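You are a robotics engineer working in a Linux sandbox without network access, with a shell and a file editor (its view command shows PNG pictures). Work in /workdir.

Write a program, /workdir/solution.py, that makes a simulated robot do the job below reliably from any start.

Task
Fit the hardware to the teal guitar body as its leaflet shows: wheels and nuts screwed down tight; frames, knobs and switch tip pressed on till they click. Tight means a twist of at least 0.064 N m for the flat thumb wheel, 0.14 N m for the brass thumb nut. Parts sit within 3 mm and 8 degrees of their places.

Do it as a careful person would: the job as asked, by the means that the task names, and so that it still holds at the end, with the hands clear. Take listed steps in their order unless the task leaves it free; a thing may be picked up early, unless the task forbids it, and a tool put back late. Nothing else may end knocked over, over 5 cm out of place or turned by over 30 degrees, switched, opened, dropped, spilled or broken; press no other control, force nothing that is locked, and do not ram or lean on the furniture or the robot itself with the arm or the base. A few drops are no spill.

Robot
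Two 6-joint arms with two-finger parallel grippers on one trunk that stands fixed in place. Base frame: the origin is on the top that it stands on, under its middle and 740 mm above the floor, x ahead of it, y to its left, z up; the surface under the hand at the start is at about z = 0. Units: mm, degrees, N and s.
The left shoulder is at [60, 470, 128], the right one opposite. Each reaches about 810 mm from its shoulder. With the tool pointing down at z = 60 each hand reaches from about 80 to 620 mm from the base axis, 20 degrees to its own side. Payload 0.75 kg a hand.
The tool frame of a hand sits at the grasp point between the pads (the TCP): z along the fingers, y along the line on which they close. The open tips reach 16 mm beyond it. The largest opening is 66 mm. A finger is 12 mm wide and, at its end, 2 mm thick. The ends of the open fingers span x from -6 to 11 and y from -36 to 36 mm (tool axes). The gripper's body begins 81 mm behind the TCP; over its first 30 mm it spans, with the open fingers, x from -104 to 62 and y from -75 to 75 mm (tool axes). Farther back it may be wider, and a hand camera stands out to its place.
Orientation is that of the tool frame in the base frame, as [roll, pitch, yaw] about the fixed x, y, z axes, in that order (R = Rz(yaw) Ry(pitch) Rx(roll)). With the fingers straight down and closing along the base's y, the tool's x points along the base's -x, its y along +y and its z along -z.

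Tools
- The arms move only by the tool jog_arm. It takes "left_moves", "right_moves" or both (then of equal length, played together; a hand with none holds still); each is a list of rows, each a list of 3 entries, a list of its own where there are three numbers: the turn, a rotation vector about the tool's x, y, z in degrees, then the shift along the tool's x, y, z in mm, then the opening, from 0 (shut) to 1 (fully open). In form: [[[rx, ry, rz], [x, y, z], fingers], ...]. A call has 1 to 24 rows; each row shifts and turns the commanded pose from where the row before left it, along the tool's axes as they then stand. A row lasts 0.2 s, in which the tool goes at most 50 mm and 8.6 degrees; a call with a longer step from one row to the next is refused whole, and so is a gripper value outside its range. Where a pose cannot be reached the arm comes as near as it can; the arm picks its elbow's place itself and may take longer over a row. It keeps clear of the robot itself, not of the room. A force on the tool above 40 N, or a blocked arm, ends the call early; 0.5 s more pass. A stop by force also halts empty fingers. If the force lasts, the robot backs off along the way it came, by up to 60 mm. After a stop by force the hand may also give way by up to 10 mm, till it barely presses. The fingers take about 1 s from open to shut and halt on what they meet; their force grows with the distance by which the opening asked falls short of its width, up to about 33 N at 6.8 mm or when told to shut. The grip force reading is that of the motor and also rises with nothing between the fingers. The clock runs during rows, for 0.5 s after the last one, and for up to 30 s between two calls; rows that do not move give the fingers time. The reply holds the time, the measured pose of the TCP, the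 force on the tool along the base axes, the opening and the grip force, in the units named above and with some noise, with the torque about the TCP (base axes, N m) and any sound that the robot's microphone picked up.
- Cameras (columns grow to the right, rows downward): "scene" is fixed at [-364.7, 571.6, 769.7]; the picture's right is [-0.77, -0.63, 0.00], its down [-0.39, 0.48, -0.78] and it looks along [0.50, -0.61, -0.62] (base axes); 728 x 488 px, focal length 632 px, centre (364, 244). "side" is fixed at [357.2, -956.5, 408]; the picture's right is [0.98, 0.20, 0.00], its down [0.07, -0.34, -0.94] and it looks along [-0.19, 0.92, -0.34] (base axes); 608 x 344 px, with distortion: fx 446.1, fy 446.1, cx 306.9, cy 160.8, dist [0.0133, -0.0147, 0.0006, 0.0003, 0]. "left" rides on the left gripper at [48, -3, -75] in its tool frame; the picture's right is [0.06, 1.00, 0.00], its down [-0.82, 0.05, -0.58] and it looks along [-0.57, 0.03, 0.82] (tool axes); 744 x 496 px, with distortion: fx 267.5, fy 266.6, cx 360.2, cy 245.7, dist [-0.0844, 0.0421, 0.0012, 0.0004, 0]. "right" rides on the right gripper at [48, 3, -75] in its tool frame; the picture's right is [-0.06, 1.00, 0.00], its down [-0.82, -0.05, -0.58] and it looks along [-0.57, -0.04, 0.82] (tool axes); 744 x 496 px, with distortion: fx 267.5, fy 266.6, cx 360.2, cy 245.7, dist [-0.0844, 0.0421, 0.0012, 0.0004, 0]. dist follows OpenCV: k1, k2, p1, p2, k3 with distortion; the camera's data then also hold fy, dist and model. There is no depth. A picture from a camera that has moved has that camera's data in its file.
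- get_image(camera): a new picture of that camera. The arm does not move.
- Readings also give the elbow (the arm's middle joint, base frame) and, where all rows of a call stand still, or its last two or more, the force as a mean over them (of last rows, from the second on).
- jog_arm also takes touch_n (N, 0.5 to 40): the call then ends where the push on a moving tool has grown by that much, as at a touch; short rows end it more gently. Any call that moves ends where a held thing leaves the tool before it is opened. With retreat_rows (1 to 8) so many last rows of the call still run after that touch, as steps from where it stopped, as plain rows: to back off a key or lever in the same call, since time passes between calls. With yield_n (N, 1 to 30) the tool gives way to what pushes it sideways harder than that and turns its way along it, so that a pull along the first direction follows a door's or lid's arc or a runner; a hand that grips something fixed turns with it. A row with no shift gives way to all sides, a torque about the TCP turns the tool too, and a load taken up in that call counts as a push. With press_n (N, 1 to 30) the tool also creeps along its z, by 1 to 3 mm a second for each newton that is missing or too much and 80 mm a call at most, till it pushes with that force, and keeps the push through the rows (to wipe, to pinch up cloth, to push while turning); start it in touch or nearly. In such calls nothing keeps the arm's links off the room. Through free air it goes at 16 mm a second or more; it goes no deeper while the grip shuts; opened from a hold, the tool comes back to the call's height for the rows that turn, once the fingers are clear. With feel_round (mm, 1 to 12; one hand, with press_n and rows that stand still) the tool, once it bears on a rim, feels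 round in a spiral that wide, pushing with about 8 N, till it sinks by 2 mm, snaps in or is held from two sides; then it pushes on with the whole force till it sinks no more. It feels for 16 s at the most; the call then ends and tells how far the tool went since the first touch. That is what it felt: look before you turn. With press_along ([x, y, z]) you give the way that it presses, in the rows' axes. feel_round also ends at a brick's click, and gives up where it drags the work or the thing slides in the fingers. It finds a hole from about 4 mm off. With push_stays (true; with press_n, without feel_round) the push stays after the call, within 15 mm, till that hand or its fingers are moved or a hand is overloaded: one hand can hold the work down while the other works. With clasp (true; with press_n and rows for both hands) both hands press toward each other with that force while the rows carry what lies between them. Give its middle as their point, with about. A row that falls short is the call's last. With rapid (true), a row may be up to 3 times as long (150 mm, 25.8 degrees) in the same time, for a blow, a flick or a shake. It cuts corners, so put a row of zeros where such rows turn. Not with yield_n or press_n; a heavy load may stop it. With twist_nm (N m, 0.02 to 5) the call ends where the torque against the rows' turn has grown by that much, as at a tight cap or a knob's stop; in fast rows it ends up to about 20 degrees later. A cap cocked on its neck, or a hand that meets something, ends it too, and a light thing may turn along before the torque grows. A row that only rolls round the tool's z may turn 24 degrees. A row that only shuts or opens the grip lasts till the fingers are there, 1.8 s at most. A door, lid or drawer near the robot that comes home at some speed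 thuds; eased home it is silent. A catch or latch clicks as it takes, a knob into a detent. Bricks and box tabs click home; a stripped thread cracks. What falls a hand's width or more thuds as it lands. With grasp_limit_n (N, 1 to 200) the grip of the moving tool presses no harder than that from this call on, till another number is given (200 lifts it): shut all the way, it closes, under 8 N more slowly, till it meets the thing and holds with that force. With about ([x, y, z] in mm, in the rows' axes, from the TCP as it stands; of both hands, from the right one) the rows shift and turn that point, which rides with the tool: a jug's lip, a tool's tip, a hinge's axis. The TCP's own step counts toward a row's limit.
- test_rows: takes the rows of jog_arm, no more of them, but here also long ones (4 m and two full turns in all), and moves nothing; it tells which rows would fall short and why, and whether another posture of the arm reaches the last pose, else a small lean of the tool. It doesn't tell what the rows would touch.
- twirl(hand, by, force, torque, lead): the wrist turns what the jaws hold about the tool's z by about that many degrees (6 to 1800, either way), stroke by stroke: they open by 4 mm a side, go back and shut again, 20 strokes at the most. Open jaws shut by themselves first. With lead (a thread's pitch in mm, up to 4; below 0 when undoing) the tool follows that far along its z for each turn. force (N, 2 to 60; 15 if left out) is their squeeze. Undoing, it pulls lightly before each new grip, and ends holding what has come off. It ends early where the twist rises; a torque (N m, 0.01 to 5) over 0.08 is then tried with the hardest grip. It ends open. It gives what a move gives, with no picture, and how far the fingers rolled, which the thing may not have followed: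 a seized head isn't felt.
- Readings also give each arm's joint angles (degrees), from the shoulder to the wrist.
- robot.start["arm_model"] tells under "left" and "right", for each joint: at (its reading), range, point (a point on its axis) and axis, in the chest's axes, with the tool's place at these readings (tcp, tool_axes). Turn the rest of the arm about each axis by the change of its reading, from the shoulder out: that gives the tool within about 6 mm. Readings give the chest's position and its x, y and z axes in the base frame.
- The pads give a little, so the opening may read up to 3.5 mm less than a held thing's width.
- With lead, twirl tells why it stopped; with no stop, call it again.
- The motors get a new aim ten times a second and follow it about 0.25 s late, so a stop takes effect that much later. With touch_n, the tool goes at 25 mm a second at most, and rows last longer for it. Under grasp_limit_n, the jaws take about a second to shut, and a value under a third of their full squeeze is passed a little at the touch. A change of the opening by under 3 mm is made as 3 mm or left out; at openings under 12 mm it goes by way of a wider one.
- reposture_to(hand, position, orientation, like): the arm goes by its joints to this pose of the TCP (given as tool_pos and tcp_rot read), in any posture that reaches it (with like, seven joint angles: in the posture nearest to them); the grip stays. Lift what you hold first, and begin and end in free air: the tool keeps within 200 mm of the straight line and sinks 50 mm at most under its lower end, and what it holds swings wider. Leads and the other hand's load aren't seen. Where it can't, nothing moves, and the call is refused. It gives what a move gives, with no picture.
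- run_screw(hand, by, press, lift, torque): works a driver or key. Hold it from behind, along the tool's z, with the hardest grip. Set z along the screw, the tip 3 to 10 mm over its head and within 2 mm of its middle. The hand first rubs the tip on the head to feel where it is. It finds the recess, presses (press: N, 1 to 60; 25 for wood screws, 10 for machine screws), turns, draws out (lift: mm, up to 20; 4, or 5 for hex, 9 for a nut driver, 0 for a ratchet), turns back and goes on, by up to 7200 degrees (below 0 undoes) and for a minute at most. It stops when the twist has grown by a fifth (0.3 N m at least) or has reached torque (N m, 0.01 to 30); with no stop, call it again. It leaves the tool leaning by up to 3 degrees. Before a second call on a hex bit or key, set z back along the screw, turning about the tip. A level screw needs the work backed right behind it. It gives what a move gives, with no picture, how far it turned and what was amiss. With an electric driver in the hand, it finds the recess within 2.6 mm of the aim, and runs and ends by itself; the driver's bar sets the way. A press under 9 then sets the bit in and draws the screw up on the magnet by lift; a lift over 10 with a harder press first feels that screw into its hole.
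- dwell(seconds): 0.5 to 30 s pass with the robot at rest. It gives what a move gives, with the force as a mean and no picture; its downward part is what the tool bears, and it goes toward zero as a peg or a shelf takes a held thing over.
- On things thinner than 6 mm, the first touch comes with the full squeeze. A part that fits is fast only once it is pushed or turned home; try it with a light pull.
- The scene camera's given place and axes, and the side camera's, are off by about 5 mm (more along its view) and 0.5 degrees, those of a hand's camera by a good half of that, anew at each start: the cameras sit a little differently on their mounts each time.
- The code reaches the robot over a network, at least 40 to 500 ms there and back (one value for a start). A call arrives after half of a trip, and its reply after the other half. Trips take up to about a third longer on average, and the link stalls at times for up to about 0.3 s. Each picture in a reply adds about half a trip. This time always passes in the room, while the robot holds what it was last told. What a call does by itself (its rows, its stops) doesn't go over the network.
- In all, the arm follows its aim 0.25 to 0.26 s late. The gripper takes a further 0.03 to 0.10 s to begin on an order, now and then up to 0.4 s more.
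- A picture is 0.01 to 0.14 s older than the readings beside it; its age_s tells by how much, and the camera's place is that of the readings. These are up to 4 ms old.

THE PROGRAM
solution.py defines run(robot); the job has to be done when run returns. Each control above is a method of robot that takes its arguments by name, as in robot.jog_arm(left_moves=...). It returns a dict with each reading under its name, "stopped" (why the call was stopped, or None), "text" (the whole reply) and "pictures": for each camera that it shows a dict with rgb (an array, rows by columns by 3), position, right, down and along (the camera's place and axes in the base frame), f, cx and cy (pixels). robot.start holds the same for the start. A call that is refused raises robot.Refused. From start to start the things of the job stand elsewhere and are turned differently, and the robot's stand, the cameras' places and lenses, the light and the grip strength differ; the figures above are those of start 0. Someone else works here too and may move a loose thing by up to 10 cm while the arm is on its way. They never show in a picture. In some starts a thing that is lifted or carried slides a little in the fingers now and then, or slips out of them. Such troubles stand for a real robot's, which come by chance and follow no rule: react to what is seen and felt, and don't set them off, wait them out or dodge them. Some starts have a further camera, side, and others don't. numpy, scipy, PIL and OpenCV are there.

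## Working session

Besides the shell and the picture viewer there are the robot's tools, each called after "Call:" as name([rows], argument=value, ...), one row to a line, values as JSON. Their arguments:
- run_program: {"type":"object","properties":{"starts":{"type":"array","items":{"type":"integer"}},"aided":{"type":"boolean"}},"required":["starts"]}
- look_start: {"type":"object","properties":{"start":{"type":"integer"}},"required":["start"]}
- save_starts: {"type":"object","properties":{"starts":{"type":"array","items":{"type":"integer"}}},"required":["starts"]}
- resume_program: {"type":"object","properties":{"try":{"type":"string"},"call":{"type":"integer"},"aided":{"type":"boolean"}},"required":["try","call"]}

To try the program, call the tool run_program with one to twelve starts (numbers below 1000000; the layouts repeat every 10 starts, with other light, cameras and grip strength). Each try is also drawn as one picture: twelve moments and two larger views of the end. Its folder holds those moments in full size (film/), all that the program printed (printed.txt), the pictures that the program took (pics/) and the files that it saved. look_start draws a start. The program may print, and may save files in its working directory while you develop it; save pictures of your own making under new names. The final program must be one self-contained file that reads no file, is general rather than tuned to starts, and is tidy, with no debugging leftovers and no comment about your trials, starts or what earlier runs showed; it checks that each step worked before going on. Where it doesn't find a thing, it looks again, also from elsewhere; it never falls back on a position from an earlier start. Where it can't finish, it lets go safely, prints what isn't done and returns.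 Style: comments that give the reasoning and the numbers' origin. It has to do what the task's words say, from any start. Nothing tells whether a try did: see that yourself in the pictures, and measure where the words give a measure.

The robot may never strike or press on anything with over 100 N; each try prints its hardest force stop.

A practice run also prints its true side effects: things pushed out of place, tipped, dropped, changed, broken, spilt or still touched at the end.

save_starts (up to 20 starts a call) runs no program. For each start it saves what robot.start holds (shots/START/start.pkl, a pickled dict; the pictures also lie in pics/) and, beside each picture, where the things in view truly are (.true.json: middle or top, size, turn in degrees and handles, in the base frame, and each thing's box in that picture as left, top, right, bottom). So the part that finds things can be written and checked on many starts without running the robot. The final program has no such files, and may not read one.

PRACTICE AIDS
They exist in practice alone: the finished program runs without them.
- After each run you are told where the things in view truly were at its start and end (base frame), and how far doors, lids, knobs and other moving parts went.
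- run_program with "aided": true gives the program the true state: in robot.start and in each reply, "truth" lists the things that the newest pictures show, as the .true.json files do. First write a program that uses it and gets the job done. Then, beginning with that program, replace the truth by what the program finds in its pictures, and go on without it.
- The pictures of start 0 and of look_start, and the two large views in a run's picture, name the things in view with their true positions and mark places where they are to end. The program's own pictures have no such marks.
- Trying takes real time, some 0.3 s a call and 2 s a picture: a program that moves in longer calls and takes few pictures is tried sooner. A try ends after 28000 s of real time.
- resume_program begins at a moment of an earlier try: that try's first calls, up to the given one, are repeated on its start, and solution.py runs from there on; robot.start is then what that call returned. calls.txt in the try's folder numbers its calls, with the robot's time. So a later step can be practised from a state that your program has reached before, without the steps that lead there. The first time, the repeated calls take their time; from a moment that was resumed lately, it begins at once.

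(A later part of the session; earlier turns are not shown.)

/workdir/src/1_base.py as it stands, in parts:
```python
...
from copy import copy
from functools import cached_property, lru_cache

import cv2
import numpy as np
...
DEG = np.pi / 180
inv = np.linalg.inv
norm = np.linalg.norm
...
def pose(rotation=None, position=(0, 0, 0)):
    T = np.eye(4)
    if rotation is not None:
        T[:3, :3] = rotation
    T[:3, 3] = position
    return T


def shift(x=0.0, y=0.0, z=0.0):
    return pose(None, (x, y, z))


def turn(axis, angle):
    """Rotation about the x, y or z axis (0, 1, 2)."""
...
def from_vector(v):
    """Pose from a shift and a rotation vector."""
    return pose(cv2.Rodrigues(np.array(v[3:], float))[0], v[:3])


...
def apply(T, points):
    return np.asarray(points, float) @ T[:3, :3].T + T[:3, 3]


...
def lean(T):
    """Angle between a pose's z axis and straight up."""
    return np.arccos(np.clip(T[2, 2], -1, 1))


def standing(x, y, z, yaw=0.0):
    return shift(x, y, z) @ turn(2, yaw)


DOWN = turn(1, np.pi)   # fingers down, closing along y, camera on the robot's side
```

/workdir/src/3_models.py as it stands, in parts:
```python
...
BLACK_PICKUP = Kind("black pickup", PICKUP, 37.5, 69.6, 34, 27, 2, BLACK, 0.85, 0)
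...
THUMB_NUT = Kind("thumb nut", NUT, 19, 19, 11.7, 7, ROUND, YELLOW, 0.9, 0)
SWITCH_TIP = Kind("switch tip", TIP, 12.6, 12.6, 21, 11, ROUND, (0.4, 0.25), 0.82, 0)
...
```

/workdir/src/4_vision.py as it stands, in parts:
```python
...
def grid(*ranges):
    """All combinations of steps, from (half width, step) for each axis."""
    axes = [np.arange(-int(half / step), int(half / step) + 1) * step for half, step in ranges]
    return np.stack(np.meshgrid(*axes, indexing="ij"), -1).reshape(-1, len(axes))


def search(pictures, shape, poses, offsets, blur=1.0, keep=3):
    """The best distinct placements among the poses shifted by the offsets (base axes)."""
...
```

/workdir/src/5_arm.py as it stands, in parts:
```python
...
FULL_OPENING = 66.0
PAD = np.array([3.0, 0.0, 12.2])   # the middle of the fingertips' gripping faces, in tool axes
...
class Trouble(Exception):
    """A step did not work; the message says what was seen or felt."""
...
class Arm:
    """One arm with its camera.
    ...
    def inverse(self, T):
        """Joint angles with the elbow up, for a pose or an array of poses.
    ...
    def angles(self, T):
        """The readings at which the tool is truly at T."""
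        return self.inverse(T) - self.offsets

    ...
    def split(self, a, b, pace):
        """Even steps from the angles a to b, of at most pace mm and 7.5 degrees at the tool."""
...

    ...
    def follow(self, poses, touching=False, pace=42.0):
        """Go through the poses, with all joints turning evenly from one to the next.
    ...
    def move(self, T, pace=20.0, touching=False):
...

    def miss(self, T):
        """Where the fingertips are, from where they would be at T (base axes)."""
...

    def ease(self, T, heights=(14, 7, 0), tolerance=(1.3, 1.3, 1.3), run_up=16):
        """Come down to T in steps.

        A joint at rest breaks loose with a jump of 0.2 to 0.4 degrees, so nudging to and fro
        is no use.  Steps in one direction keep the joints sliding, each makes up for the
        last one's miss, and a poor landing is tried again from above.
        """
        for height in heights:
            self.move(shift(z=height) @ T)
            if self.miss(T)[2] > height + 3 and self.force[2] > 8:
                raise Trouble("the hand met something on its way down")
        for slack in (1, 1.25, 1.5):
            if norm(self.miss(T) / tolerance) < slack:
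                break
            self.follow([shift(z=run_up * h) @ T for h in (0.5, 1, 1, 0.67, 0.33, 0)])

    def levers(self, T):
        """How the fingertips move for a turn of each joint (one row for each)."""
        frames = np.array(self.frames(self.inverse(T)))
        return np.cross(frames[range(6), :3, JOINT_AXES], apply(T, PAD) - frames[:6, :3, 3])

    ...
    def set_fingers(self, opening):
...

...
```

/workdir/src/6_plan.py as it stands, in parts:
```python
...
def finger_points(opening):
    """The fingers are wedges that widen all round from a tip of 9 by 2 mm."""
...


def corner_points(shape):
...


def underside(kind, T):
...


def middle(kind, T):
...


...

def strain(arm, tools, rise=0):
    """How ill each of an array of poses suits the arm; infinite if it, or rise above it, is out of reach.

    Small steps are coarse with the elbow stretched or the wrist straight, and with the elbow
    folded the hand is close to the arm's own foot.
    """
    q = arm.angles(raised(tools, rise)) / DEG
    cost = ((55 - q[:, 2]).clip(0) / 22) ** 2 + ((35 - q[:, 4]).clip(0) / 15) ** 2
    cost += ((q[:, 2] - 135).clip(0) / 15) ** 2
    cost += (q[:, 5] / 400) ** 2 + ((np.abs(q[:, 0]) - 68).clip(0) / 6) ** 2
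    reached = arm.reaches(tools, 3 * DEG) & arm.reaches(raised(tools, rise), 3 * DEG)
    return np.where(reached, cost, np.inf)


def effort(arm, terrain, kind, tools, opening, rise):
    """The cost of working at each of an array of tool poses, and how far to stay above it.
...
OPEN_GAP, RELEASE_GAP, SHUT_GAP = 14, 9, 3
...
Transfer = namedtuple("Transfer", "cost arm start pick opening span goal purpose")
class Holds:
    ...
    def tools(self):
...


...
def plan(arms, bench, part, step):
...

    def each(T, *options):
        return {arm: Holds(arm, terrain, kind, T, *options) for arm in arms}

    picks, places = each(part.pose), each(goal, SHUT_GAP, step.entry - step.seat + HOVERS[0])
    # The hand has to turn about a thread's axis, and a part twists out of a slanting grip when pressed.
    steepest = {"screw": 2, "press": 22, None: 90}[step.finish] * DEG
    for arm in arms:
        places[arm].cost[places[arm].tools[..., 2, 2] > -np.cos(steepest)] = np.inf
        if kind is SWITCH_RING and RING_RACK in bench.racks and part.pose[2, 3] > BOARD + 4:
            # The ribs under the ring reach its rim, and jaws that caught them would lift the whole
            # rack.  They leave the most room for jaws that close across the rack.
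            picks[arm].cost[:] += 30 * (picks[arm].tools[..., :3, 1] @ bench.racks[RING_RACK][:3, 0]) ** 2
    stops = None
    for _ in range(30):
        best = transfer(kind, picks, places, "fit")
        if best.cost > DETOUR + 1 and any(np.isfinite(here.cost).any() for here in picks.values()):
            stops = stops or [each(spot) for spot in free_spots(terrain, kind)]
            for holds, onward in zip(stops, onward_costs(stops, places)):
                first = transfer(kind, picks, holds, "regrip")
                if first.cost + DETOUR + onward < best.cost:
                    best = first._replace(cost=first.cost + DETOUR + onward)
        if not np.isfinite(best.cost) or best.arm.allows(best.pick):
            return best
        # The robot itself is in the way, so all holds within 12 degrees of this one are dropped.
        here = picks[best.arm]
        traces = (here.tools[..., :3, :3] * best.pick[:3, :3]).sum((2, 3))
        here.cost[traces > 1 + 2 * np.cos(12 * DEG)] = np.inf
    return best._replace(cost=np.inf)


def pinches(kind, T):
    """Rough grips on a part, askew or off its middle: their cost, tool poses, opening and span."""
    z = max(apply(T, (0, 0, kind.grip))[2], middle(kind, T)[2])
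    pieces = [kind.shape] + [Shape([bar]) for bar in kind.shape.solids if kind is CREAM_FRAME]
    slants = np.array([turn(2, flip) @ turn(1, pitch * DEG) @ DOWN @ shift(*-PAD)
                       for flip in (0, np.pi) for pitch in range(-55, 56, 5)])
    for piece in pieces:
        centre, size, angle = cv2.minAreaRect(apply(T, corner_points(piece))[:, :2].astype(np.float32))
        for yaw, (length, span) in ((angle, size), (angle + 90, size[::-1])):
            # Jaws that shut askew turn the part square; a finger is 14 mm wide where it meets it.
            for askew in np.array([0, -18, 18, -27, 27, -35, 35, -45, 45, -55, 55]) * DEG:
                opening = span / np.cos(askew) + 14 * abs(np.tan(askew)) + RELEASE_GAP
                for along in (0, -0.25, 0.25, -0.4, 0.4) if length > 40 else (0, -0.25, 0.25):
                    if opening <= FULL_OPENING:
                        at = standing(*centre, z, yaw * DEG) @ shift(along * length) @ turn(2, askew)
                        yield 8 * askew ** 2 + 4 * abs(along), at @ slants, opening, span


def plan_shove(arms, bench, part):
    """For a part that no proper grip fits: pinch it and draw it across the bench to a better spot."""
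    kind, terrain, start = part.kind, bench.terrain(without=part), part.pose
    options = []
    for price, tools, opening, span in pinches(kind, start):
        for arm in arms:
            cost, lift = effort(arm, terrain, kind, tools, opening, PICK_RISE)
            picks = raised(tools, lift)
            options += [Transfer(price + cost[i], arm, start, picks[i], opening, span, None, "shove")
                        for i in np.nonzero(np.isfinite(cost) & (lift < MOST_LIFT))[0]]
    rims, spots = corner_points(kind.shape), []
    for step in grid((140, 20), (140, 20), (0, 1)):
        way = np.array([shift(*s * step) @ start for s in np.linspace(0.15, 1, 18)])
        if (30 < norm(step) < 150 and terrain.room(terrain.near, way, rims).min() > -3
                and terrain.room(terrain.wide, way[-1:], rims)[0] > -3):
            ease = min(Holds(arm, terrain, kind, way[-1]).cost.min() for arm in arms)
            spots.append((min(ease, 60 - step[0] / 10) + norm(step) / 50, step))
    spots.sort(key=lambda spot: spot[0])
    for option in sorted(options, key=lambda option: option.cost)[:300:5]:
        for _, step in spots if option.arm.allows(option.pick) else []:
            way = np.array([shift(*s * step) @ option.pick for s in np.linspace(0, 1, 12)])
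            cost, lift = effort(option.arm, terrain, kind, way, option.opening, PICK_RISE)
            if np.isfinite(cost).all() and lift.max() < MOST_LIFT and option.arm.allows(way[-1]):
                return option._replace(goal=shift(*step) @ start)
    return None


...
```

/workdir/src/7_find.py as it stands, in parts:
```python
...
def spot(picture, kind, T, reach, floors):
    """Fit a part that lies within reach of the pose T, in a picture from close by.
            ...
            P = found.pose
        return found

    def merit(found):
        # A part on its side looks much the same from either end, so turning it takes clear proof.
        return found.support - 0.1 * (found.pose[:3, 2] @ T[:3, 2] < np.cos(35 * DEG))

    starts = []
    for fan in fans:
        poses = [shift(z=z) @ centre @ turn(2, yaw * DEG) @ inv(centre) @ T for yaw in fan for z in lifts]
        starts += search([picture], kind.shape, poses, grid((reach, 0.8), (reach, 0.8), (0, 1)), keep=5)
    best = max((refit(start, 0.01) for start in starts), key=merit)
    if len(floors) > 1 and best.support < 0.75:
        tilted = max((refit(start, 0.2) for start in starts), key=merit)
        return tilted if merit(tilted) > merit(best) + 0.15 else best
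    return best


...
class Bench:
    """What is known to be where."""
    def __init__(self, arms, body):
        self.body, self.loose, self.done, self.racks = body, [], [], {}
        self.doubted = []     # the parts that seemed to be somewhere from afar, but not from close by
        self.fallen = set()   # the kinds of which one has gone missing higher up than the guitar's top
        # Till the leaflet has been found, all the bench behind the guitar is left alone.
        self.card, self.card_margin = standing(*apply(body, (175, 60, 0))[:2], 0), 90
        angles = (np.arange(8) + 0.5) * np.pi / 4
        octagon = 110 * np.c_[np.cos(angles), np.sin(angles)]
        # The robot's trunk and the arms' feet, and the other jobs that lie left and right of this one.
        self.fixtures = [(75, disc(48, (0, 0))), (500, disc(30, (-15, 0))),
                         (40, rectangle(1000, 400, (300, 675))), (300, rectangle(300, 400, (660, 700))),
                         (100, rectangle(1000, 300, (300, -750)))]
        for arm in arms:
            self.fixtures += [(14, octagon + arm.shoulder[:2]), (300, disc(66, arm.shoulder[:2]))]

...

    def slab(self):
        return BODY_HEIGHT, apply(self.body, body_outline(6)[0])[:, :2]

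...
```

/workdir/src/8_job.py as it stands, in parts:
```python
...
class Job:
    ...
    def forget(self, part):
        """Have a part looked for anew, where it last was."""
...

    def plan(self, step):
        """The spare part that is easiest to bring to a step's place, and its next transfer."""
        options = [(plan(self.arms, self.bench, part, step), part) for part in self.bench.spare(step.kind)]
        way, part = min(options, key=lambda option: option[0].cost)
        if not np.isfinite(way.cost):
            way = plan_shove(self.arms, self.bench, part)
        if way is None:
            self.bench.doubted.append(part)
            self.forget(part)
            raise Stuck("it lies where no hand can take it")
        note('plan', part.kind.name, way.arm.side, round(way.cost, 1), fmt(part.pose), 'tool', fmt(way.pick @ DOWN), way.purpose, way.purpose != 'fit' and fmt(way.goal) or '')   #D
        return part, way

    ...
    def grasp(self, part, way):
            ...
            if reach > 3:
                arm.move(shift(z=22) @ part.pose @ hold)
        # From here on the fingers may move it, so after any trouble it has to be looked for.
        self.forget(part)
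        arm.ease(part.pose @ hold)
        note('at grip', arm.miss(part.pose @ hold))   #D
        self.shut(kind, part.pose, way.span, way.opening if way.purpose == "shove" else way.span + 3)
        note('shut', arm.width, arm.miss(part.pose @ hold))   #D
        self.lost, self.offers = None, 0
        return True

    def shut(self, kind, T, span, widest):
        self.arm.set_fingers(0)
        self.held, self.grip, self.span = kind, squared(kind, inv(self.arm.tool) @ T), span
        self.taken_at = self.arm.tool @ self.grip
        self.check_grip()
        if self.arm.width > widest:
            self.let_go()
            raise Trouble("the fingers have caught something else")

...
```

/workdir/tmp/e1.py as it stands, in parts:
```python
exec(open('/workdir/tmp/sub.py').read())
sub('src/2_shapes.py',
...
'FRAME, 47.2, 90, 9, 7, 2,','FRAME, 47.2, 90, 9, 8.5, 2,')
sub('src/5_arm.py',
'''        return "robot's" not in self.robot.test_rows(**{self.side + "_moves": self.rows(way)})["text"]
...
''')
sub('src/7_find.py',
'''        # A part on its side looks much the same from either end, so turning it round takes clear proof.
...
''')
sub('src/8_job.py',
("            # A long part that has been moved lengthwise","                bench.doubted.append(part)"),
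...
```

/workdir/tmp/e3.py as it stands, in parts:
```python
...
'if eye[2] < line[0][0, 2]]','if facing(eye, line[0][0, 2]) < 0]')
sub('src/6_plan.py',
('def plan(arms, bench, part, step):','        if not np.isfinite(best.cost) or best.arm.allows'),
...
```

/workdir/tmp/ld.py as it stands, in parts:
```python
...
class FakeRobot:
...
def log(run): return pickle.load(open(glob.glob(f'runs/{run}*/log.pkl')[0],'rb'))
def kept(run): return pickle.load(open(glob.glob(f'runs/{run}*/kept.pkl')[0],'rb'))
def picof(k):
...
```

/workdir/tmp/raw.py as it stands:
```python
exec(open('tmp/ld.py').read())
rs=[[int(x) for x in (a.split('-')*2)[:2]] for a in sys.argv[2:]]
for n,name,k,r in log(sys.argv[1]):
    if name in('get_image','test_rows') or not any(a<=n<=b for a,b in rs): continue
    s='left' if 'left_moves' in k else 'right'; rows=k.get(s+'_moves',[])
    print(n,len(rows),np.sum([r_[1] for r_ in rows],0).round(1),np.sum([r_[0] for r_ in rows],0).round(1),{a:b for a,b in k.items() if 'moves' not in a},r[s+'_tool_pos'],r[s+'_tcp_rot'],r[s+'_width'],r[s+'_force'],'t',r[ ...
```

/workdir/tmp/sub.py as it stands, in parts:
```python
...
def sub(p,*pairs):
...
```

```bash
cd /workdir; cat > tmp/t40.py <<'E'
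exec(open('/workdir/tmp/ld.py').read())
# true command (integrated rows) vs reading, in joint space
run,side,a,b=sys.argv[1],sys.argv[2],int(sys.argv[3]),int(sys.argv[4])
arm=Arm(FakeRobot(0),side,[]); C=None
def P(r): return pose(Rotation.from_euler('xyz',r[side+'_tcp_rot'],degrees=True).as_matrix(),r[side+'_tool_pos'])
for n,name,k,r in log(run):
    if name in('get_image','test_rows'): continue
    if C is None: C=P(r)
    rows=k.get(side+'_moves')
    if name=='reposture_to' and k['hand']==side: C=P(r); continue
    if not rows: continue
    ab=shift(*k.get('about',(0,0,0)))
    for row in rows: C=C@ab@from_vector(np.r_[row[1],np.array(row[0])*DEG])@inv(ab)
    if r['stopped']: C=P(r)
    if a<=n<=b:
        q=arm.inverse(P(r))/DEG; c=arm.inverse(C)/DEG
        print(n,len(rows),'q',q.round(2),'lag',(c-q).round(2),'pos',P(r)[:3,3],'cmd-pos',(C[:3,3]-P(r)[:3,3]).round(1),r[side+'_force'])
E
python3 tmp/t40.py 027_start96 left 174 190; python3 tmp/t40.py 026_start75 left 238 254;  python3 tmp/t40.py 028_start100 right 568 580
```

```text
174 5 q [-10.24  34.78  73.02 -16.02  69.14  78.79] lag [-0.08 -0.96 -1.05  1.74 -0.03 -0.99] pos [561.  327.   56.1] cmd-pos [ 6.6  3.7 12.9] [-0.6, -0.9, -6.4]
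175 24 q [-53.01  29.01  53.83  17.68  94.08 -46.86] lag [ 0.28  1.27 -1.17  0.49  0.16  0.26] pos [411.9 103.1 208.7] cmd-pos [ 5.7 -0.7 -4.5] [-6.2, 9.4, -5.7]
176 7 q [-69.71  58.12  19.28  24.84  96.09 -61.8 ] lag [ 0.38 -2.66  7.07 -0.37 -3.5  -1.44] pos [345.4 -61.7 120.7] cmd-pos [  1.8   4.3 -10. ] [1.3, -2.1, 0.6]
178 3 q [-68.56  53.66  34.26  22.88  87.87 -63.61] lag [ 0.5  -1.12  1.25 -0.43 -1.41 -0.33] pos [348.1 -51.7  85.1] cmd-pos [3.9 0.2 4.5] [-2.8, 7.0, -3.9]
180 2 q [-68.93  53.72  33.9   22.44  86.71 -64.02] lag [-0.04 -1.78  1.81 -0.23 -1.64 -0.64] pos [345.2 -58.8  86.3] cmd-pos [-0.7 -1.9  8.7] [-1.1, 2.6, -4.0]
182 2 q [-68.95  53.22  35.24  22.62  84.93 -64.8 ] lag [-0.06 -1.98  2.28  0.16 -1.2  -0.52] pos [346.2 -61.1  84.8] cmd-pos [-0.7  1.2  8.4] [6.9, -17.2, -0.6]
183 7 q [-68.93  52.3   36.89  22.88  84.71 -64.91] lag [-0.09 -1.3   1.19 -0.02 -0.58 -0.3 ] pos [345.8 -57.3  85.5] cmd-pos [-1.3  0.3  7. ] [6.0, -17.2, -0.7]
184 7 q [-69.06  52.42  35.43  22.86  85.62 -64.89] lag [ 0.   -0.74  1.63 -0.31 -0.89 -0.11] pos [345.1 -59.1  92.1] cmd-pos [-1.5  0.9 -1.6] [4.9, -10.3, 1.2]
185 7 q [-69.06  52.42  35.58  22.7   85.51 -64.37] lag [ 0.29 -0.72  1.86 -0.16 -1.08 -0.43] pos [344.6 -59.2  91.1] cmd-pos [ 1.6  2.6 -2.8] [3.0, -9.2, 1.0]
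186 2 q [-68.83  52.63  36.14  22.86  84.94 -65.12] lag [ 0.34  0.06  1.5  -0.33 -0.68  0.01] pos [347.2 -58.   86.2] cmd-pos [ 1.2  3.6 -9.2] [-0.7, 1.3, 0.1]
187 2 q [-68.78  52.64  36.61  22.78  84.26 -65.15] lag [-0.12  0.03  2.01 -0.36 -0.91  0.13] pos [347.7 -58.7  83.6] cmd-pos [ -3.5   2.1 -11.8] [1.1, -1.3, 2.1]
188 2 q [-68.82  52.7   37.03  22.74  83.89 -65.18] lag [-0.15 -0.01  2.49 -0.27 -1.41 -0.31] pos [347.1 -58.9  80.7] cmd-pos [ -3.6   1.9 -13.8] [1.8, -2.7, 5.6]
189 2 q [-68.84  52.54  37.36  22.83  83.66 -65.19] lag [-0.13  0.16  2.25 -0.25 -1.27 -0.56] pos [347.1 -58.8  80.7] cmd-pos [ -3.3   2.  -14.2] [1.1, -2.7, 6.1]
190 5 q [-68.33  53.03  37.22  20.99  84.12 -65.05] lag [-0.27  0.24  2.01 -1.   -0.4  -0.17] pos [345.8 -56.9  73.9] cmd-pos [ -7.6   2.8 -14.6] [0.7, 2.6, 0.7]
238 24 q [-20.51 -20.95 112.62   1.49  88.34 -42.46] lag [ 0.17  0.05 -0.15 -0.48  0.26  0.65] pos [294.2 387.8 221. ] cmd-pos [-0.6 -0.8  0.5] [4.3, -1.8, 2.1]
239 24 q [-31.33  -6.69  97.13   5.76  88.53 112.81] lag [ 0.36  1.01 -1.32 -0.57 -0.09  0.53] pos [350.3 316.6 231.8] cmd-pos [ 5.7 -3.3  1. ] [-3.3, 1.8, -2.5]
240 13 q [-69.36  49.86  37.83  21.23  86.76 112.63] lag [ 0.04  0.7  -3.24 -0.81  1.2   0.61] pos [334.1 -53.3 102.6] cmd-pos [-0.3 -5.5  9.4] [-5.5, 13.0, -1.2]
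242 2 q [-68.48  51.28  36.06  19.8   86.58 112.4 ] lag [ 0.35  0.51 -2.65 -1.17  0.86  0.07] pos [339.7 -55.7  96.2] cmd-pos [ 1.4 -4.   7.9] [-5.4, 13.2, -1.8]
244 2 q [-68.55  51.87  37.07  19.75  85.43 111.62] lag [-0.16 -0.05 -0.96 -1.04  0.53  0.28] pos [339.  -56.6  84.8] cmd-pos [-4.1 -3.1  4.5] [0.2, 1.4, 1.8]
246 2 q [-68.73  51.61  39.23  19.83  83.9  111.37] lag [-0.12 -1.48 -0.93 -0.78  0.45  0.21] pos [336.9 -56.   76. ] cmd-pos [-2.5 -3.8 19.4] [5.6, -13.6, 0.9]
247 7 q [-68.76  51.51  38.97  20.03  84.23 111.53] lag [ 0.07 -1.75 -0.74 -0.9   0.09 -0.03] pos [337.2 -55.7  78.6] cmd-pos [-0.9 -3.8 21.2] [6.4, -14.6, 0.1]
248 7 q [-68.76  50.58  39.97  19.68  83.27 111.45] lag [ 0.31 -1.11 -1.53 -0.74  0.68 -0.19] pos [336.3 -56.9  82.5] cmd-pos [ 1.8 -2.4 19. ] [3.9, -10.0, 0.4]
249 7 q [-68.57  51.08  37.95  19.92  84.72 111.08] lag [ 0.28 -0.83 -0.37 -0.75 -0.13  0.04] pos [339.4 -56.7  88.5] cmd-pos [ 1.1 -1.5  9.8] [2.6, -6.0, 1.6]
250 2 q [-68.57  51.01  38.99  20.26  83.96 111.37] lag [-0.08 -0.51 -0.41 -1.09 -0.02  0.44] pos [340.1 -55.7  84.1] cmd-pos [-3.4 -3.3  6.3] [1.7, -4.6, 1.3]
251 2 q [-68.66  50.92  40.15  20.05  82.86 111.22] lag [-0.26 -0.41 -0.76 -1.13  0.3  -0.08] pos [338.5 -56.5  78.6] cmd-pos [-5.2 -4.3  7.1] [2.5, -4.2, 1.7]
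252 2 q [-68.72  50.51  41.36  20.28  81.78 110.76] lag [-0.21  0.05 -1.02 -1.31  0.43  0.05] pos [338.5 -56.6  76.7] cmd-pos [-5.2 -4.3  3.5] [3.8, -9.8, 7.7]
253 5 q [-68.34  50.47  41.64  18.54  82.33 110.96] lag [-0.39  0.18 -0.38 -2.07  0.34  0.17] pos [335.7 -54.1  73.4] cmd-pos [-9.9 -4.2 -2. ] [0.2, 4.3, 0.9]
254 2 q [-68.86  50.48  43.68  20.32  80.25 110.13] lag [-0.23 -0.88 -0.49 -0.92  0.22 -0.07] pos [336.  -54.7  64.6] cmd-pos [-4.2 -3.8 10.6] [3.2, -7.3, 1.3]
568 5 q [14.47 32.28 78.63  0.66 68.65 12.53] lag [ 0.05 -1.73  0.2   0.31 -0.96 -0.36] pos [ 536.1 -345.    43. ] cmd-pos [ 4.1  2.5 14.1] [2.0, 0.0, -3.9]
569 13 q [52.8  22.4  81.25  1.12 75.52 54.23] lag [-0.34 -2.04  1.08  0.22 -0.84 -0.28] pos [337.3 -98.4 112.1] cmd-pos [ 0.5 -2.6 11. ] [5.4, 6.8, -0.1]
571 2 q [50.69 23.08 81.27  3.3  75.6  51.81] lag [-0.31 -0.63  1.28  0.21 -1.23 -0.66] pos [ 344.8 -104.6  106.8] cmd-pos [ 0.4 -2.4 -1.4] [-0.5, -0.1, 0.6]
573 2 q [51.52 23.78 82.5   2.59 73.61 52.12] lag [ 0.   -0.6   1.55  0.35 -1.42 -0.15] pos [ 341.8 -101.6   94.8] cmd-pos [-2.4 -1.2 -2.9] [0.1, 0.0, 1.8]
575 2 q [51.48 24.02 83.73  3.26 71.97 52.22] lag [-0.46 -0.46  1.25  0.5  -1.03 -0.18] pos [ 340.  -100.9   86.8] cmd-pos [ 0.2 -3.1 -2.4] [1.0, 0.7, 1.6]
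576 7 q [51.08 23.7  84.24  2.99 71.96 52.19] lag [-0.22 -0.03  0.48  0.33 -0.65 -0.24] pos [ 341.8 -105.3   86.8] cmd-pos [ 0.5 -0.5 -2.1] [-0.4, 0.5, 1.3]
577 7 q [51.59 24.42 83.15  3.31 72.57 52.33] lag [ 0.04 -0.33  0.8   0.27 -0.87 -0.37] pos [339.5 -99.8  86.5] cmd-pos [-1.4  0.1 -1.3] [-0.1, 1.1, 2.4]
578 7 q [50.97 24.14 83.12  2.62 72.78 51.92] lag [-0.05 -0.33  1.15  0.48 -1.31 -0.27] pos [ 345.  -104.6   88.8] cmd-pos [-1.5 -0.1 -3. ] [0.5, 1.2, 1.0]
579 2 q [51.15 24.58 83.64  2.84 71.69 52.59] lag [ 0.24 -0.43  1.48  0.72 -1.51 -0.26] pos [ 343.8 -102.6   82.7] cmd-pos [-4.6  1.1 -3.8] [-0.1, -1.1, 4.5]
580 2 q [51.09 24.47 84.03  2.96 71.1  52.48] lag [ 0.31  0.09  1.66  0.62 -1.91 -0.57] pos [ 344.  -102.6   81.6] cmd-pos [-4.8  1.1 -8.8] [2.7, 0.8, 13.8]
```

```bash
cd /workdir; cat > tmp/t41.py <<'E'
import glob,re,numpy as np,collections,sys
S=collections.defaultdict(lambda:collections.Counter()); H=collections.defaultdict(list)
for f in sorted(glob.glob(f'runs/{sys.argv[1]}*/notes.txt')):
    txt=open(f).read(); parts=re.split(r'===== (\d+)',txt)[1:]; by=collections.defaultdict(str)
    for k,t in zip(parts[::2],parts[1::2]): by[int(k)]+=t
    for k,t in by.items():
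        m=re.findall(r'plan .*? (left|right) .* fit',t)
        if not m: continue
        key=(k,m[-1]); c=S[key]; c['n']+=1; c['felt']+='felt' in t; c['notgo']+='did not go' in t; c['pop']+='pop' in t; c['regrip']+=('regrip [' in t and k not in(4,5,8,9)); c['trouble']+='TROUBLE' in t and 'left the tool' not in t
        H[key]+=[np.linalg.norm(np.array(x.split(),float)[:2]) for x in re.findall(r'hover \[(.*?)\]',t)]
for k in sorted(S): print(k,{a:b for a,b in S[k].items() if b},'hover med %.1f max %.1f'%(np.median(H[k]),max(H[k])))
E
python3 tmp/t41.py '02[5-8]'
```

```text
(0, 'left') {'n': 32} hover med 0.7 max 3.1
(1, 'left') {'n': 30, 'felt': 2} hover med 0.7 max 1.9
(2, 'left') {'n': 30} hover med 0.9 max 2.5
(3, 'left') {'n': 24, 'felt': 1, 'notgo': 1, 'pop': 3, 'regrip': 6, 'trouble': 5} hover med 0.8 max 2.7
(3, 'right') {'n': 6, 'regrip': 1} hover med 0.8 max 1.3
(4, 'right') {'n': 29} hover med 0.6 max 1.3
(5, 'right') {'n': 29, 'felt': 1, 'trouble': 1} hover med 0.6 max 1.7
(6, 'right') {'n': 29} hover med 0.6 max 1.6
(7, 'right') {'n': 29, 'felt': 3} hover med 0.8 max 4.7
(8, 'right') {'n': 29} hover med 0.7 max 1.5
(9, 'right') {'n': 29} hover med 0.7 max 2.0
(10, 'left') {'n': 29, 'felt': 15} hover med 0.7 max 2.1
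(11, 'left') {'n': 29, 'felt': 6} hover med 0.7 max 2.0
(12, 'left') {'n': 23, 'felt': 9, 'notgo': 3, 'pop': 1, 'trouble': 9} hover med 0.6 max 1.4
(12, 'right') {'n': 6, 'felt': 2, 'notgo': 2, 'regrip': 3, 'trouble': 3} hover med 0.6 max 2.3
(13, 'right') {'n': 28, 'felt': 6} hover med 0.8 max 1.4
(14, 'right') {'n': 28, 'felt': 3, 'regrip': 1} hover med 0.6 max 1.2
(15, 'right') {'n': 28, 'felt': 5} hover med 0.7 max 1.8
(16, 'right') {'n': 28, 'felt': 5, 'notgo': 1, 'trouble': 1} hover med 0.8 max 1.3
```

```bash
cd /workdir; cat tmp/t16.py; cat > tmp/t42.py <<'E'
exec(open('/workdir/tmp/ld.py').read())
arms=[Arm(FakeRobot(7),s,[]) for s in ('right','left')]
B,cal=pickle.load(open('runs/028_start107/cal.pkl','rb'))
bench=Bench(arms,B); bench.card_margin=10
T=standing(29,142,0,34.3*DEG); kind=BLACK_PICKUP
terrain=bench.terrain()
slants=[(f,p) for f in (0,180) for p in range(-55,56,5)]
S=np.array([turn(2,f*DEG)@turn(1,p*DEG)@DOWN@shift(*-PAD) for f,p in slants])
F=np.array([apply(s,finger_points(0)) for s in S]); rims=apply(T,corner_points(kind.shape))
out=[]
for z in (27,30.5):
  low=np.where(F[...,2]<34-z+1,F[...,0],0); first,last=low.min(1,keepdims=True)-2,low.max(1,keepdims=True)+2
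  for askew in range(-60,61,5):
    for along in (0,-.25,.25,-.4,.4):
        at=standing(29,142,z,(34.3+90)*DEG)@shift(along*69.6)@turn(2,askew*DEG)
        x,y,_=apply(inv(at),rims).T; m=(x>first)&(x<last)
        half=np.where(m,abs(y),0).max(1); width=np.where(m,y,-99).max(1)-np.where(m,y,99).min(1)
        for arm in arms:
            c,l=effort(arm,terrain,kind,at@S,66,40)
            for i in np.nonzero(np.isfinite(c)&(l<3.5))[0]: out.append((round(width[i],1),round(2*half[i],1),z,askew,along,slants[i],arm.side,round(c[i],1),(arm.angles(at@S[i])/DEG).round()))
for o in sorted(out,key=lambda o:o[0])[:25]: print(*o)
E
python3 tmp/t42.py
```

```text
exec(open('tmp/d1.py').read().split("if __name__")[0])
def one(a):
    run,seed=a; rng=np.random.default_rng(seed); cv2.setNumThreads(1); b,arms=bench(run); s=run[4:]+f'/{seed}:'; t=time.time()
    jit=lambda T,d,y:shift(*T[:2,3]+rng.uniform(-d,d,2))@turn(2,rng.uniform(-y,y)*DEG)@shift(*-T[:2,3])@T
    for p in b.loose: p.pose=jit(p.pose,2.5,3)
    b.racks={k:jit(T,4,1.5) for k,T in b.racks.items()}
    for step in STEPS:
        for k in range(5):
            way,part=min(((plan(arms,b,p,step),p) for p in b.loose if p.kind is step.kind),key=lambda o:o[0].cost)
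            if not np.isfinite(way.cost):
                way=plan_shove(arms,b,part)
                if way is None: s+=f' STUCK {step.kind.name} '+fmt(part.pose); break
                s+=f' shove {step.kind.name} {way.cost:.0f}'
            if way.purpose=='fit':
                if step.kind is SWITCH_TIP: s+=f' [{way.arm.side[0]} {way.cost:.1f} {lean(way.pick@DOWN)/DEG:.0f}]'
                break
            if way.purpose=='regrip': s+=f' >{STEPS.index(step)}'
            if step.kind is SWITCH_TIP: s+=f' [{way.arm.side[0]} {way.cost:.1f} {lean(way.pick@DOWN)/DEG:.0f} to {way.goal[0,3]:.0f},{way.goal[1,3]:.0f},{lean(way.goal)/DEG:.0f}]'
            part.pose=way.goal
        else: s+=' LOOP'
        b.loose.remove(part); b.done.append(step)
    return s
if __name__=='__main__':
    from multiprocessing import Pool
    print('\n'.join(Pool(2).map(one,[(r,i) for r in SCANS for i in range(int(sys.argv[1]))],1)))
44.4 51.4 27 30 -0.4 (0, -55) left 6.2 [-72.  34.  96. -36.  94. 146.]
44.4 51.4 27 30 -0.4 (0, -50) left 5.6 [-73.  31.  98. -34.  90. 145.]
44.4 51.4 30.5 30 -0.4 (0, -55) left 6.2 [-72.  34.  96. -36.  94. 146.]
44.4 51.4 30.5 30 -0.4 (0, -50) left 5.6 [-73.  31.  98. -34.  91. 145.]
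45.5 54.7 27 35 -0.4 (0, -55) left 6.0 [-71.  32.  99. -39.  91. 145.]
45.5 54.7 27 35 -0.4 (0, -50) left 5.3 [-72.  30. 100. -37.  87. 144.]
45.5 54.7 30.5 35 -0.4 (0, -55) left 6.0 [-71.  32.  99. -39.  91. 145.]
45.5 54.7 30.5 35 -0.4 (0, -50) left 5.3 [-72.  29. 100. -37.  88. 143.]
47.7 60.7 27 40 -0.4 (0, -55) left 5.8 [-69.  31. 102. -41.  88. 144.]
47.7 60.7 27 40 -0.4 (0, -50) left 5.1 [-71.  28. 103. -39.  84. 142.]
47.7 60.7 27 40 -0.4 (0, -45) left 4.5 [-72.  25. 105. -37.  81. 140.]
47.7 60.7 30.5 40 -0.4 (0, -55) left 5.8 [-69.  30. 102. -41.  88. 143.]
47.7 60.7 30.5 40 -0.4 (0, -50) left 5.1 [-71.  28. 103. -39.  85. 142.]
47.7 60.7 30.5 40 -0.4 (0, -45) left 4.5 [-72.  25. 105. -37.  81. 140.]
49.4 50.9 27 30 -0.25 (0, -55) left 6.3 [-72.  33.  98. -37.  93. 147.]
49.4 50.9 30.5 30 -0.25 (0, -55) left 6.3 [-72.  32.  98. -37.  93. 147.]
50.4 67.3 27 45 -0.4 (0, -55) left 5.8 [-68.  29. 105. -44.  85. 143.]
50.4 67.3 27 45 -0.4 (0, -50) left 4.9 [-70.  26. 106. -41.  82. 141.]
50.4 67.3 27 45 -0.4 (0, -45) left 4.3 [-71.  24. 108. -39.  78. 138.]
50.4 67.3 27 45 -0.4 (0, -40) left 4.0 [-73.  21. 109. -36.  75. 136.]
50.4 67.3 30.5 45 -0.4 (0, -55) left 5.8 [-68.  29. 105. -44.  85. 142.]
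50.4 67.3 30.5 45 -0.4 (0, -50) left 4.9 [-70.  26. 106. -41.  82. 140.]
50.4 67.3 30.5 45 -0.4 (0, -45) left 4.3 [-71.  23. 108. -39.  78. 138.]
50.4 67.3 30.5 45 -0.4 (0, -40) left 4.0 [-73.  21. 109. -36.  75. 135.]
51.2 54.1 27 35 -0.25 (0, -55) left 6.0 [-71.  31. 102. -39.  90. 146.]
```

```bash
cd /workdir; python3 - <<'E'
exec(open('tmp/sub.py').read())
sub('src/6_plan.py',
'''def strain(arm, tools, rise=0):''','''def alike(tools, T):
    """Which of an array of poses are within 12 mm and 12 degrees of T."""
    traces = (tools[..., :3, :3] * T[:3, :3]).sum((-2, -1))
    return (traces > 1 + 2 * np.cos(12 * DEG)) & (norm(tools[..., :3, 3] - T[:3, 3], axis=-1) < 12)


def strain(arm, tools, rise=0):''',
'''        places[arm].cost[places[arm].tools[..., 2, 2] > -np.cos(steepest)] = np.inf
''','''        places[arm].cost[places[arm].tools[..., 2, 2] > -np.cos(steepest)] = np.inf
        picks[arm].cost[:] += bench.mistrust(picks[arm].tools)
''',
('''        # The robot itself is in the way, so all holds''','''    return best._replace(cost=np.inf)'''),
'''        here = picks[best.arm]
        here.cost[alike(here.tools, best.pick)] = np.inf   # the robot itself is in the way
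''',
('''    for piece in pieces:
        centre, size''','''def plan_shove'''),
'''    # A slanting finger passes beside the part for longer than it is wide: from first to last.
    fingers = np.array([apply(slant, finger_points(0)) for slant in slants])
    low = fingers[..., 0] * (z + fingers[..., 2] < apply(T, corner_points(kind.shape))[:, 2].max() + 2)
    first, last = low.min(1, keepdims=True) - 2, low.max(1, keepdims=True) + 2
    for piece in pieces:
        rims = apply(T, corner_points(piece))
        centre, size, angle = cv2.minAreaRect(rims[:, :2].astype(np.float32))
        for yaw, (length, span) in ((angle, size), (angle + 90, size[::-1])):
            # Jaws that shut askew turn the part square.
            for askew in np.array([0, -18, 18, -27, 27, -35, 35, -45, 45, -55, 55]) * DEG:
                for along in (0, -0.25, 0.25, -0.4, 0.4) if length > 40 else (0, -0.25, 0.25):
                    at = standing(*centre, z, yaw * DEG) @ shift(along * length) @ turn(2, askew)
                    x, y, _ = apply(inv(at), rims).T
                    widths = 2 * (np.abs(y) * ((x > first) & (x < last))).max(1)
                    openings = 3 * np.ceil((widths.clip(span) + RELEASE_GAP) / 3)
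                    for opening in np.unique(openings[openings <= FULL_OPENING]):
                        yield 8 * askew ** 2 + 4 * abs(along), at @ slants[openings == opening], opening, span


''',
'''            picks = raised(tools, lift)
            options += [Transfer(price + cost[i],''','''            picks, cost = raised(tools, lift), cost + price + bench.mistrust(tools)
            options += [Transfer(cost[i],''')
sub('src/7_find.py',
'''        self.fallen = set()   #''','''        self.missed = []      # the tool poses at which the fingers failed to take a part
        self.fallen = set()   #''',
'''    def slab(self):''','''    def mistrust(self, tools):
        """A cost for each of an array of tool poses, so that a grip that has failed is not tried again."""
        return 5.0 * sum(alike(tools, T) for T in self.missed)

    def slab(self):''',
'''        # A part on its side looks much the same from either end, so turning it takes clear proof.
        return found.support - 0.1 * (found.pose[:3, 2] @ T[:3, 2] < np.cos(35 * DEG))
''','''        # A part on its side looks much the same from either end, and one picture hardly tells how
        # high it lies.  So it takes clear proof to turn it round, or to put it on another floor.
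        turned = found.pose[:3, 2] @ T[:3, 2] < np.cos(35 * DEG)
        raised = len(floors) > 1 and abs(middle(kind, found.pose)[2] - centre[2, 3]) > 4.5
        return found.support - 0.1 * turned - 0.2 * raised
'''.replace('raised','moved'),
'''    for fan in fans:
        poses = [shift(z=z) @ centre @ turn(2, yaw * DEG) @ inv(centre) @ T for yaw in fan for z in lifts]
        starts += search([picture], kind.shape, poses, grid((reach, 0.8), (reach, 0.8), (0, 1)), keep=5)
''','''    for fan, z in product(fans, lifts):
        poses = [shift(z=z) @ centre @ turn(2, yaw * DEG) @ inv(centre) @ T for yaw in fan]
        starts += search([picture], kind.shape, poses, grid((reach, 0.8), (reach, 0.8), (0, 1)), keep=5)
''')
sub('src/1_base.py','''from functools import cached_property, lru_cache
''','''from functools import cached_property, lru_cache
from itertools import product
''')
sub('src/5_arm.py',
('''        for height in heights:
            self.move(shift(z=height) @ T)''','''    def levers'''),
'''        def check(height):
            if self.miss(T)[2] > height + 3 and self.force[2] > 8:
                raise Trouble("the hand met something on its way down")

        for height in heights:
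            self.move(shift(z=height) @ T)
            check(height)
        for slack in (1, 1.25, 1.5):
            if norm(self.miss(T) / tolerance) < slack:
                break
            self.follow([shift(z=run_up * h) @ T for h in (0.5, 1, 1, 0.67, 0.33, 0)])
            check(0)

''')
sub('src/8_job.py',
'''        self.forget(part)
        arm.ease(part.pose @ hold)
''','''        self.forget(part)
        bench.missed.append(part.pose @ hold)
        arm.ease(part.pose @ hold)
''',
'''        self.lost, self.offers = None, 0
        return True
''','''        bench.missed.pop()
        self.lost, self.offers = None, 0
        return True
''',
'''    def shut(self, kind, T, span, widest):
        self.arm.set_fingers(0)
''','''    def shut(self, kind, T, span, widest):
        self.arm.set_fingers(0)
''')
E
cat > tmp/t43.py <<'E'
exec(open('/workdir/tmp/ld.py').read())
import re
# replay first looks at tips by the rack's edge
for f in sorted(glob.glob('runs/02[5-8]*/notes.txt')):
    L=[l for l in open(f).read().split('\n') if ' < ' not in l]; K=None
    for i,l in enumerate(L):
        m=re.match(r'\[\d+\] +plan (switch tip|thumb nut) (left|right) \S+ \((.*?)\)',l)
        if not m or 'spot' not in L[i+1]: continue
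        v=np.array(m.group(3).replace('|',' ').split(),float); T=pose(Rotation.from_euler('xyz',v[3:],degrees=True).as_matrix(),v[:3])
        if not(300<v[0]<470 and v[1]<-250): continue
        kind=SWITCH_TIP if 'tip' in m.group(1) else THUMB_NUT
        if kind is SWITCH_TIP and lean(T)<1: continue
        K=K or {k['n']:k for k in kept(f[5:-10]) if k['tag']=='spot'}; k=K[int(L[i+1][1:].split(']')[0])]
        if kind is THUMB_NUT and norm(k['P'][:3,3]-T[:3,3])<3 and lean(T)<.1: continue
        r=spot(picof(k),kind,T,14,[0,6])
        print(f[9:-10],k['n'],kind.name[-3:],'scan z %.1f'%underside(kind,T),'old z %.1f'%underside(kind,k['P']),'new z %.1f %.2f'%(underside(kind,r.pose),r.support/kind.clarity),'d %.1f'%norm(middle(kind,r.pose)-middle(kind,k['P'])),'tilt %.0f'%(lean(r.pose)/DEG),'| then',re.sub(r'\(.*?\)','',L[i+2])[:40])
E
python3 tmp/t43.py; python3 tmp/t16.py 2 | grep -o "^start[0-9/]*\|shove [a-z ]* [0-9]*\|STUCK.*\|LOOP" | tr '\n' ' '
```

```text
start64 473 nut scan z 6.0 old z 6.0 new z 6.0 0.11 d 15.5 tilt 0 | then [488]    rack  0.78 3
start64 789 tip scan z 6.0 old z 5.9 new z 6.0 1.03 d 0.2 tilt 90 | then [791] spot  z 5.4 0.86 41 
start72 619 nut scan z 0.0 old z 3.5 new z 0.2 1.06 d 3.5 tilt 0 | then [621] spot  z 1.9 1.01 74 T[327.0, -373.
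start73 807 tip scan z -0.1 old z -0.6 new z -1.6 0.98 d 1.0 tilt 90 | then [809] spot  z -1.5 0.87 35 
start64 822 tip scan z 5.9 old z 6.0 new z 5.8 0.92 d 0.2 tilt 90 | then [824] spot  z 5.1 0.98 41 
start75 527 nut scan z 0.1 old z 3.2 new z 3.0 0.98 d 0.2 tilt 31 | then [529] plan thumb nut right 4.6  tool  re
start75 531 nut scan z 3.2 old z -0.1 new z -0.1 0.34 d 0.2 tilt 30 | then [546]    rack  0.89 3
start83 824 tip scan z -0.1 old z -1.0 new z -2.0 0.89 d 1.0 tilt 90 | then [826] spot  z -2.1 1.04 41 
start75 554 nut scan z 0.1 old z 3.5 new z 3.3 1.07 d 0.3 tilt 32 | then [557] spot  z 2.7 1.05 52 T[333.0, -442.
start93 789 tip scan z -0.1 old z 6.3 new z 6.3 1.14 d 0.1 tilt 90 | then [792] spot  z 5.2 0.66 37 
start93 811 tip scan z -0.1 old z -1.3 new z -3.5 1.09 d 1.2 tilt 74 | then [814] spot  z -3.3 0.95 32 
start94 766 tip scan z 5.9 old z 0.0 new z 5.1 0.90 d 5.1 tilt 90 | then [769] spot  z 0.3 0.87 31 
start94 793 tip scan z 5.9 old z 5.1 new z 5.1 1.00 d 0.0 tilt 90 | then [796] spot  z 4.0 0.86 57 
start96 915 tip scan z 0.0 old z -0.2 new z -0.2 1.06 d 0.0 tilt 90 | then [918] spot  z -1.9 0.83 31 
start103 815 tip scan z -0.1 old z 6.6 new z -1.2 0.79 d 8.6 tilt 90 | then [818] spot  z 6.9 0.69 37 
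start103 837 tip scan z -0.1 old z 6.4 new z -0.9 0.83 d 8.1 tilt 90 | then [840] spot  z 6.6 0.66 37 
start103 868 tip scan z -0.1 old z -1.9 new z -1.9 0.98 d 0.0 tilt 90 | then [871] spot  z -3.4 1.22 31 
start104 806 tip scan z 5.9 old z 5.5 new z 5.6 0.98 d 0.0 tilt 90 | then [809] spot  z 5.3 0.91 32 
start105 549 nut scan z -0.0 old z 1.5 new z 1.5 1.11 d 0.0 tilt 32 | then [552] spot  z 1.7 1.0 52 T[333.0, -442.0
start0/0 start0/1 start11/0 shove bridge 4 start11/1 shove bridge 3 start2/0 start2/1 start13/0 shove switch tip 1 start13/1 shove switch tip 0 start4/0 start4/1 start15/0 shove bridge 2 start15/1 shove bridge 2 start6/0 shove bridge 6 start6/1 shove bridge 6 start17/0 shove black pickup 10 start17/1 shove black pickup 9 start8/0 shove black pickup 2 start8/1 shove black pickup 2 start19/0 shove silver pickup 3 shove switch tip 4 start19/1 shove silver pickup 3 shove switch tip 4 
```

```bash
cd /workdir; python3 tmp/raw.py 023_start30 177-179 | cut -c1-170;  python3 tmp/raw.py 026_start89 170-172| cut -c1-170; python3 tmp/raw.py 028_start101 507-509| cut -c1-170;  python3 tmp/raw.py 027_start89 505-506| cut -c1-170; python3 tmp/raw.py 025_start73 603-604| cut -c1-170; python3 tmp/raw.py 028_start100 143-144| cut -c1-170
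```

```text
177 6 [0. 0. 0.] [ 0.  0. -0.] {} [299.8, 236.0, 35.3] [-179.4, -19.8, -119.0] 37.2 [2.1, -2.0, 6.7] t 235.0
178 5 [ 13.5  -5.9 -36.1] [1.5 0.2 0.4] {} [297.8, 237.0, 62.0] [-179.9, -19.7, -119.4] 37.2 [-0.9, 0.1, -5.8] t 236.7
179 24 [ -67.1 -146.   -48.7] [-17.5  -9.3 149.4] {} [304.3, 235.3, 131.3] [-177.4, -19.0, -123.5] 0.0 [0.9, -1.1, -0.8] t 238.7
170 6 [-0.  0.  0.] [ 0.  0. -0.] {} [117.7, 273.4, 37.7] [-177.0, -5.1, 133.4] 37.2 [1.8, -0.2, 5.2] t 195.5
171 5 [ -1.7  -4.6 -36.5] [ 0.6 -1.1  0.3] {} [116.2, 273.2, 68.4] [-176.7, -5.4, 133.2] 37.2 [0.1, 0.5, -4.9] t 197.2
172 14 [-312.9 -118.7  -65.2] [  4.5   1.3 -47.9] {} [182.3, 166.8, 167.9] [-176.1, -6.0, 148.4] 0.0 [-0.8, -0.5, 0.2] t 199.5
507 4 [0. 0. 0.] [ 0. -0.  0.] {} [138.1, -174.7, 17.4] [-176.0, -8.4, 95.0] 12.9 [-0.4, 2.9, 3.3] t 797.7
508 5 [ 11.7  -0.9 -38. ] [-0.4  1.4 -0.5] {} [137.6, -175.5, 46.8] [-175.9, -8.4, 95.3] 12.9 [-0.7, 0.6, -5.1] t 799.6
509 17 [-72.7 151.8 -93.6] [ 10.9   2.1 -84.6] {} [145.7, -168.1, 118.1] [-176.2, -9.2, 100.5] 0.0 [1.5, 0.6, 0.9] t 801.8
505 4 [ 0.  0. -0.] [-0. -0. -0.] {} [502.3, -381.3, 17.6] [178.3, 0.2, 115.5] 13.0 [2.0, 0.8, 4.2] t 625.9
506 5 [ -1.3   6.6 -41.5] [-1.5 -0.3 -0. ] {} [501.0, -381.8, 43.0] [178.8, -0.2, 115.6] 0.0 [2.4, 0.6, 1.0] t 628.0
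603 4 [-0. -0.  0.] [0. 0. 0.] {} [233.8, -454.0, 20.4] [-179.5, 0.9, -179.2] 17.1 [0.5, 1.0, 4.3] t 796.8
604 5 [ -6.6  -0.4 -37. ] [ 0.1 -1.3  0.2] {} [234.8, -454.6, 52.2] [-179.3, 1.1, -179.5] 0.0 [-1.3, -0.9, 1.1] t 799.2
143 6 [-0. -0. -0.] [-0. -0.  0.] {} [92.8, 191.1, 31.4] [179.3, -22.4, 157.8] 37.5 [0.8, 1.7, 4.1] t 198.0
144 5 [ 10.3  -3.4 -36.2] [ 0.7 -1.   0.4] {} [91.4, 193.3, 60.8] [179.0, -22.5, 157.5] 0.0 [0.2, -2.0, -0.3] t 200.6
```

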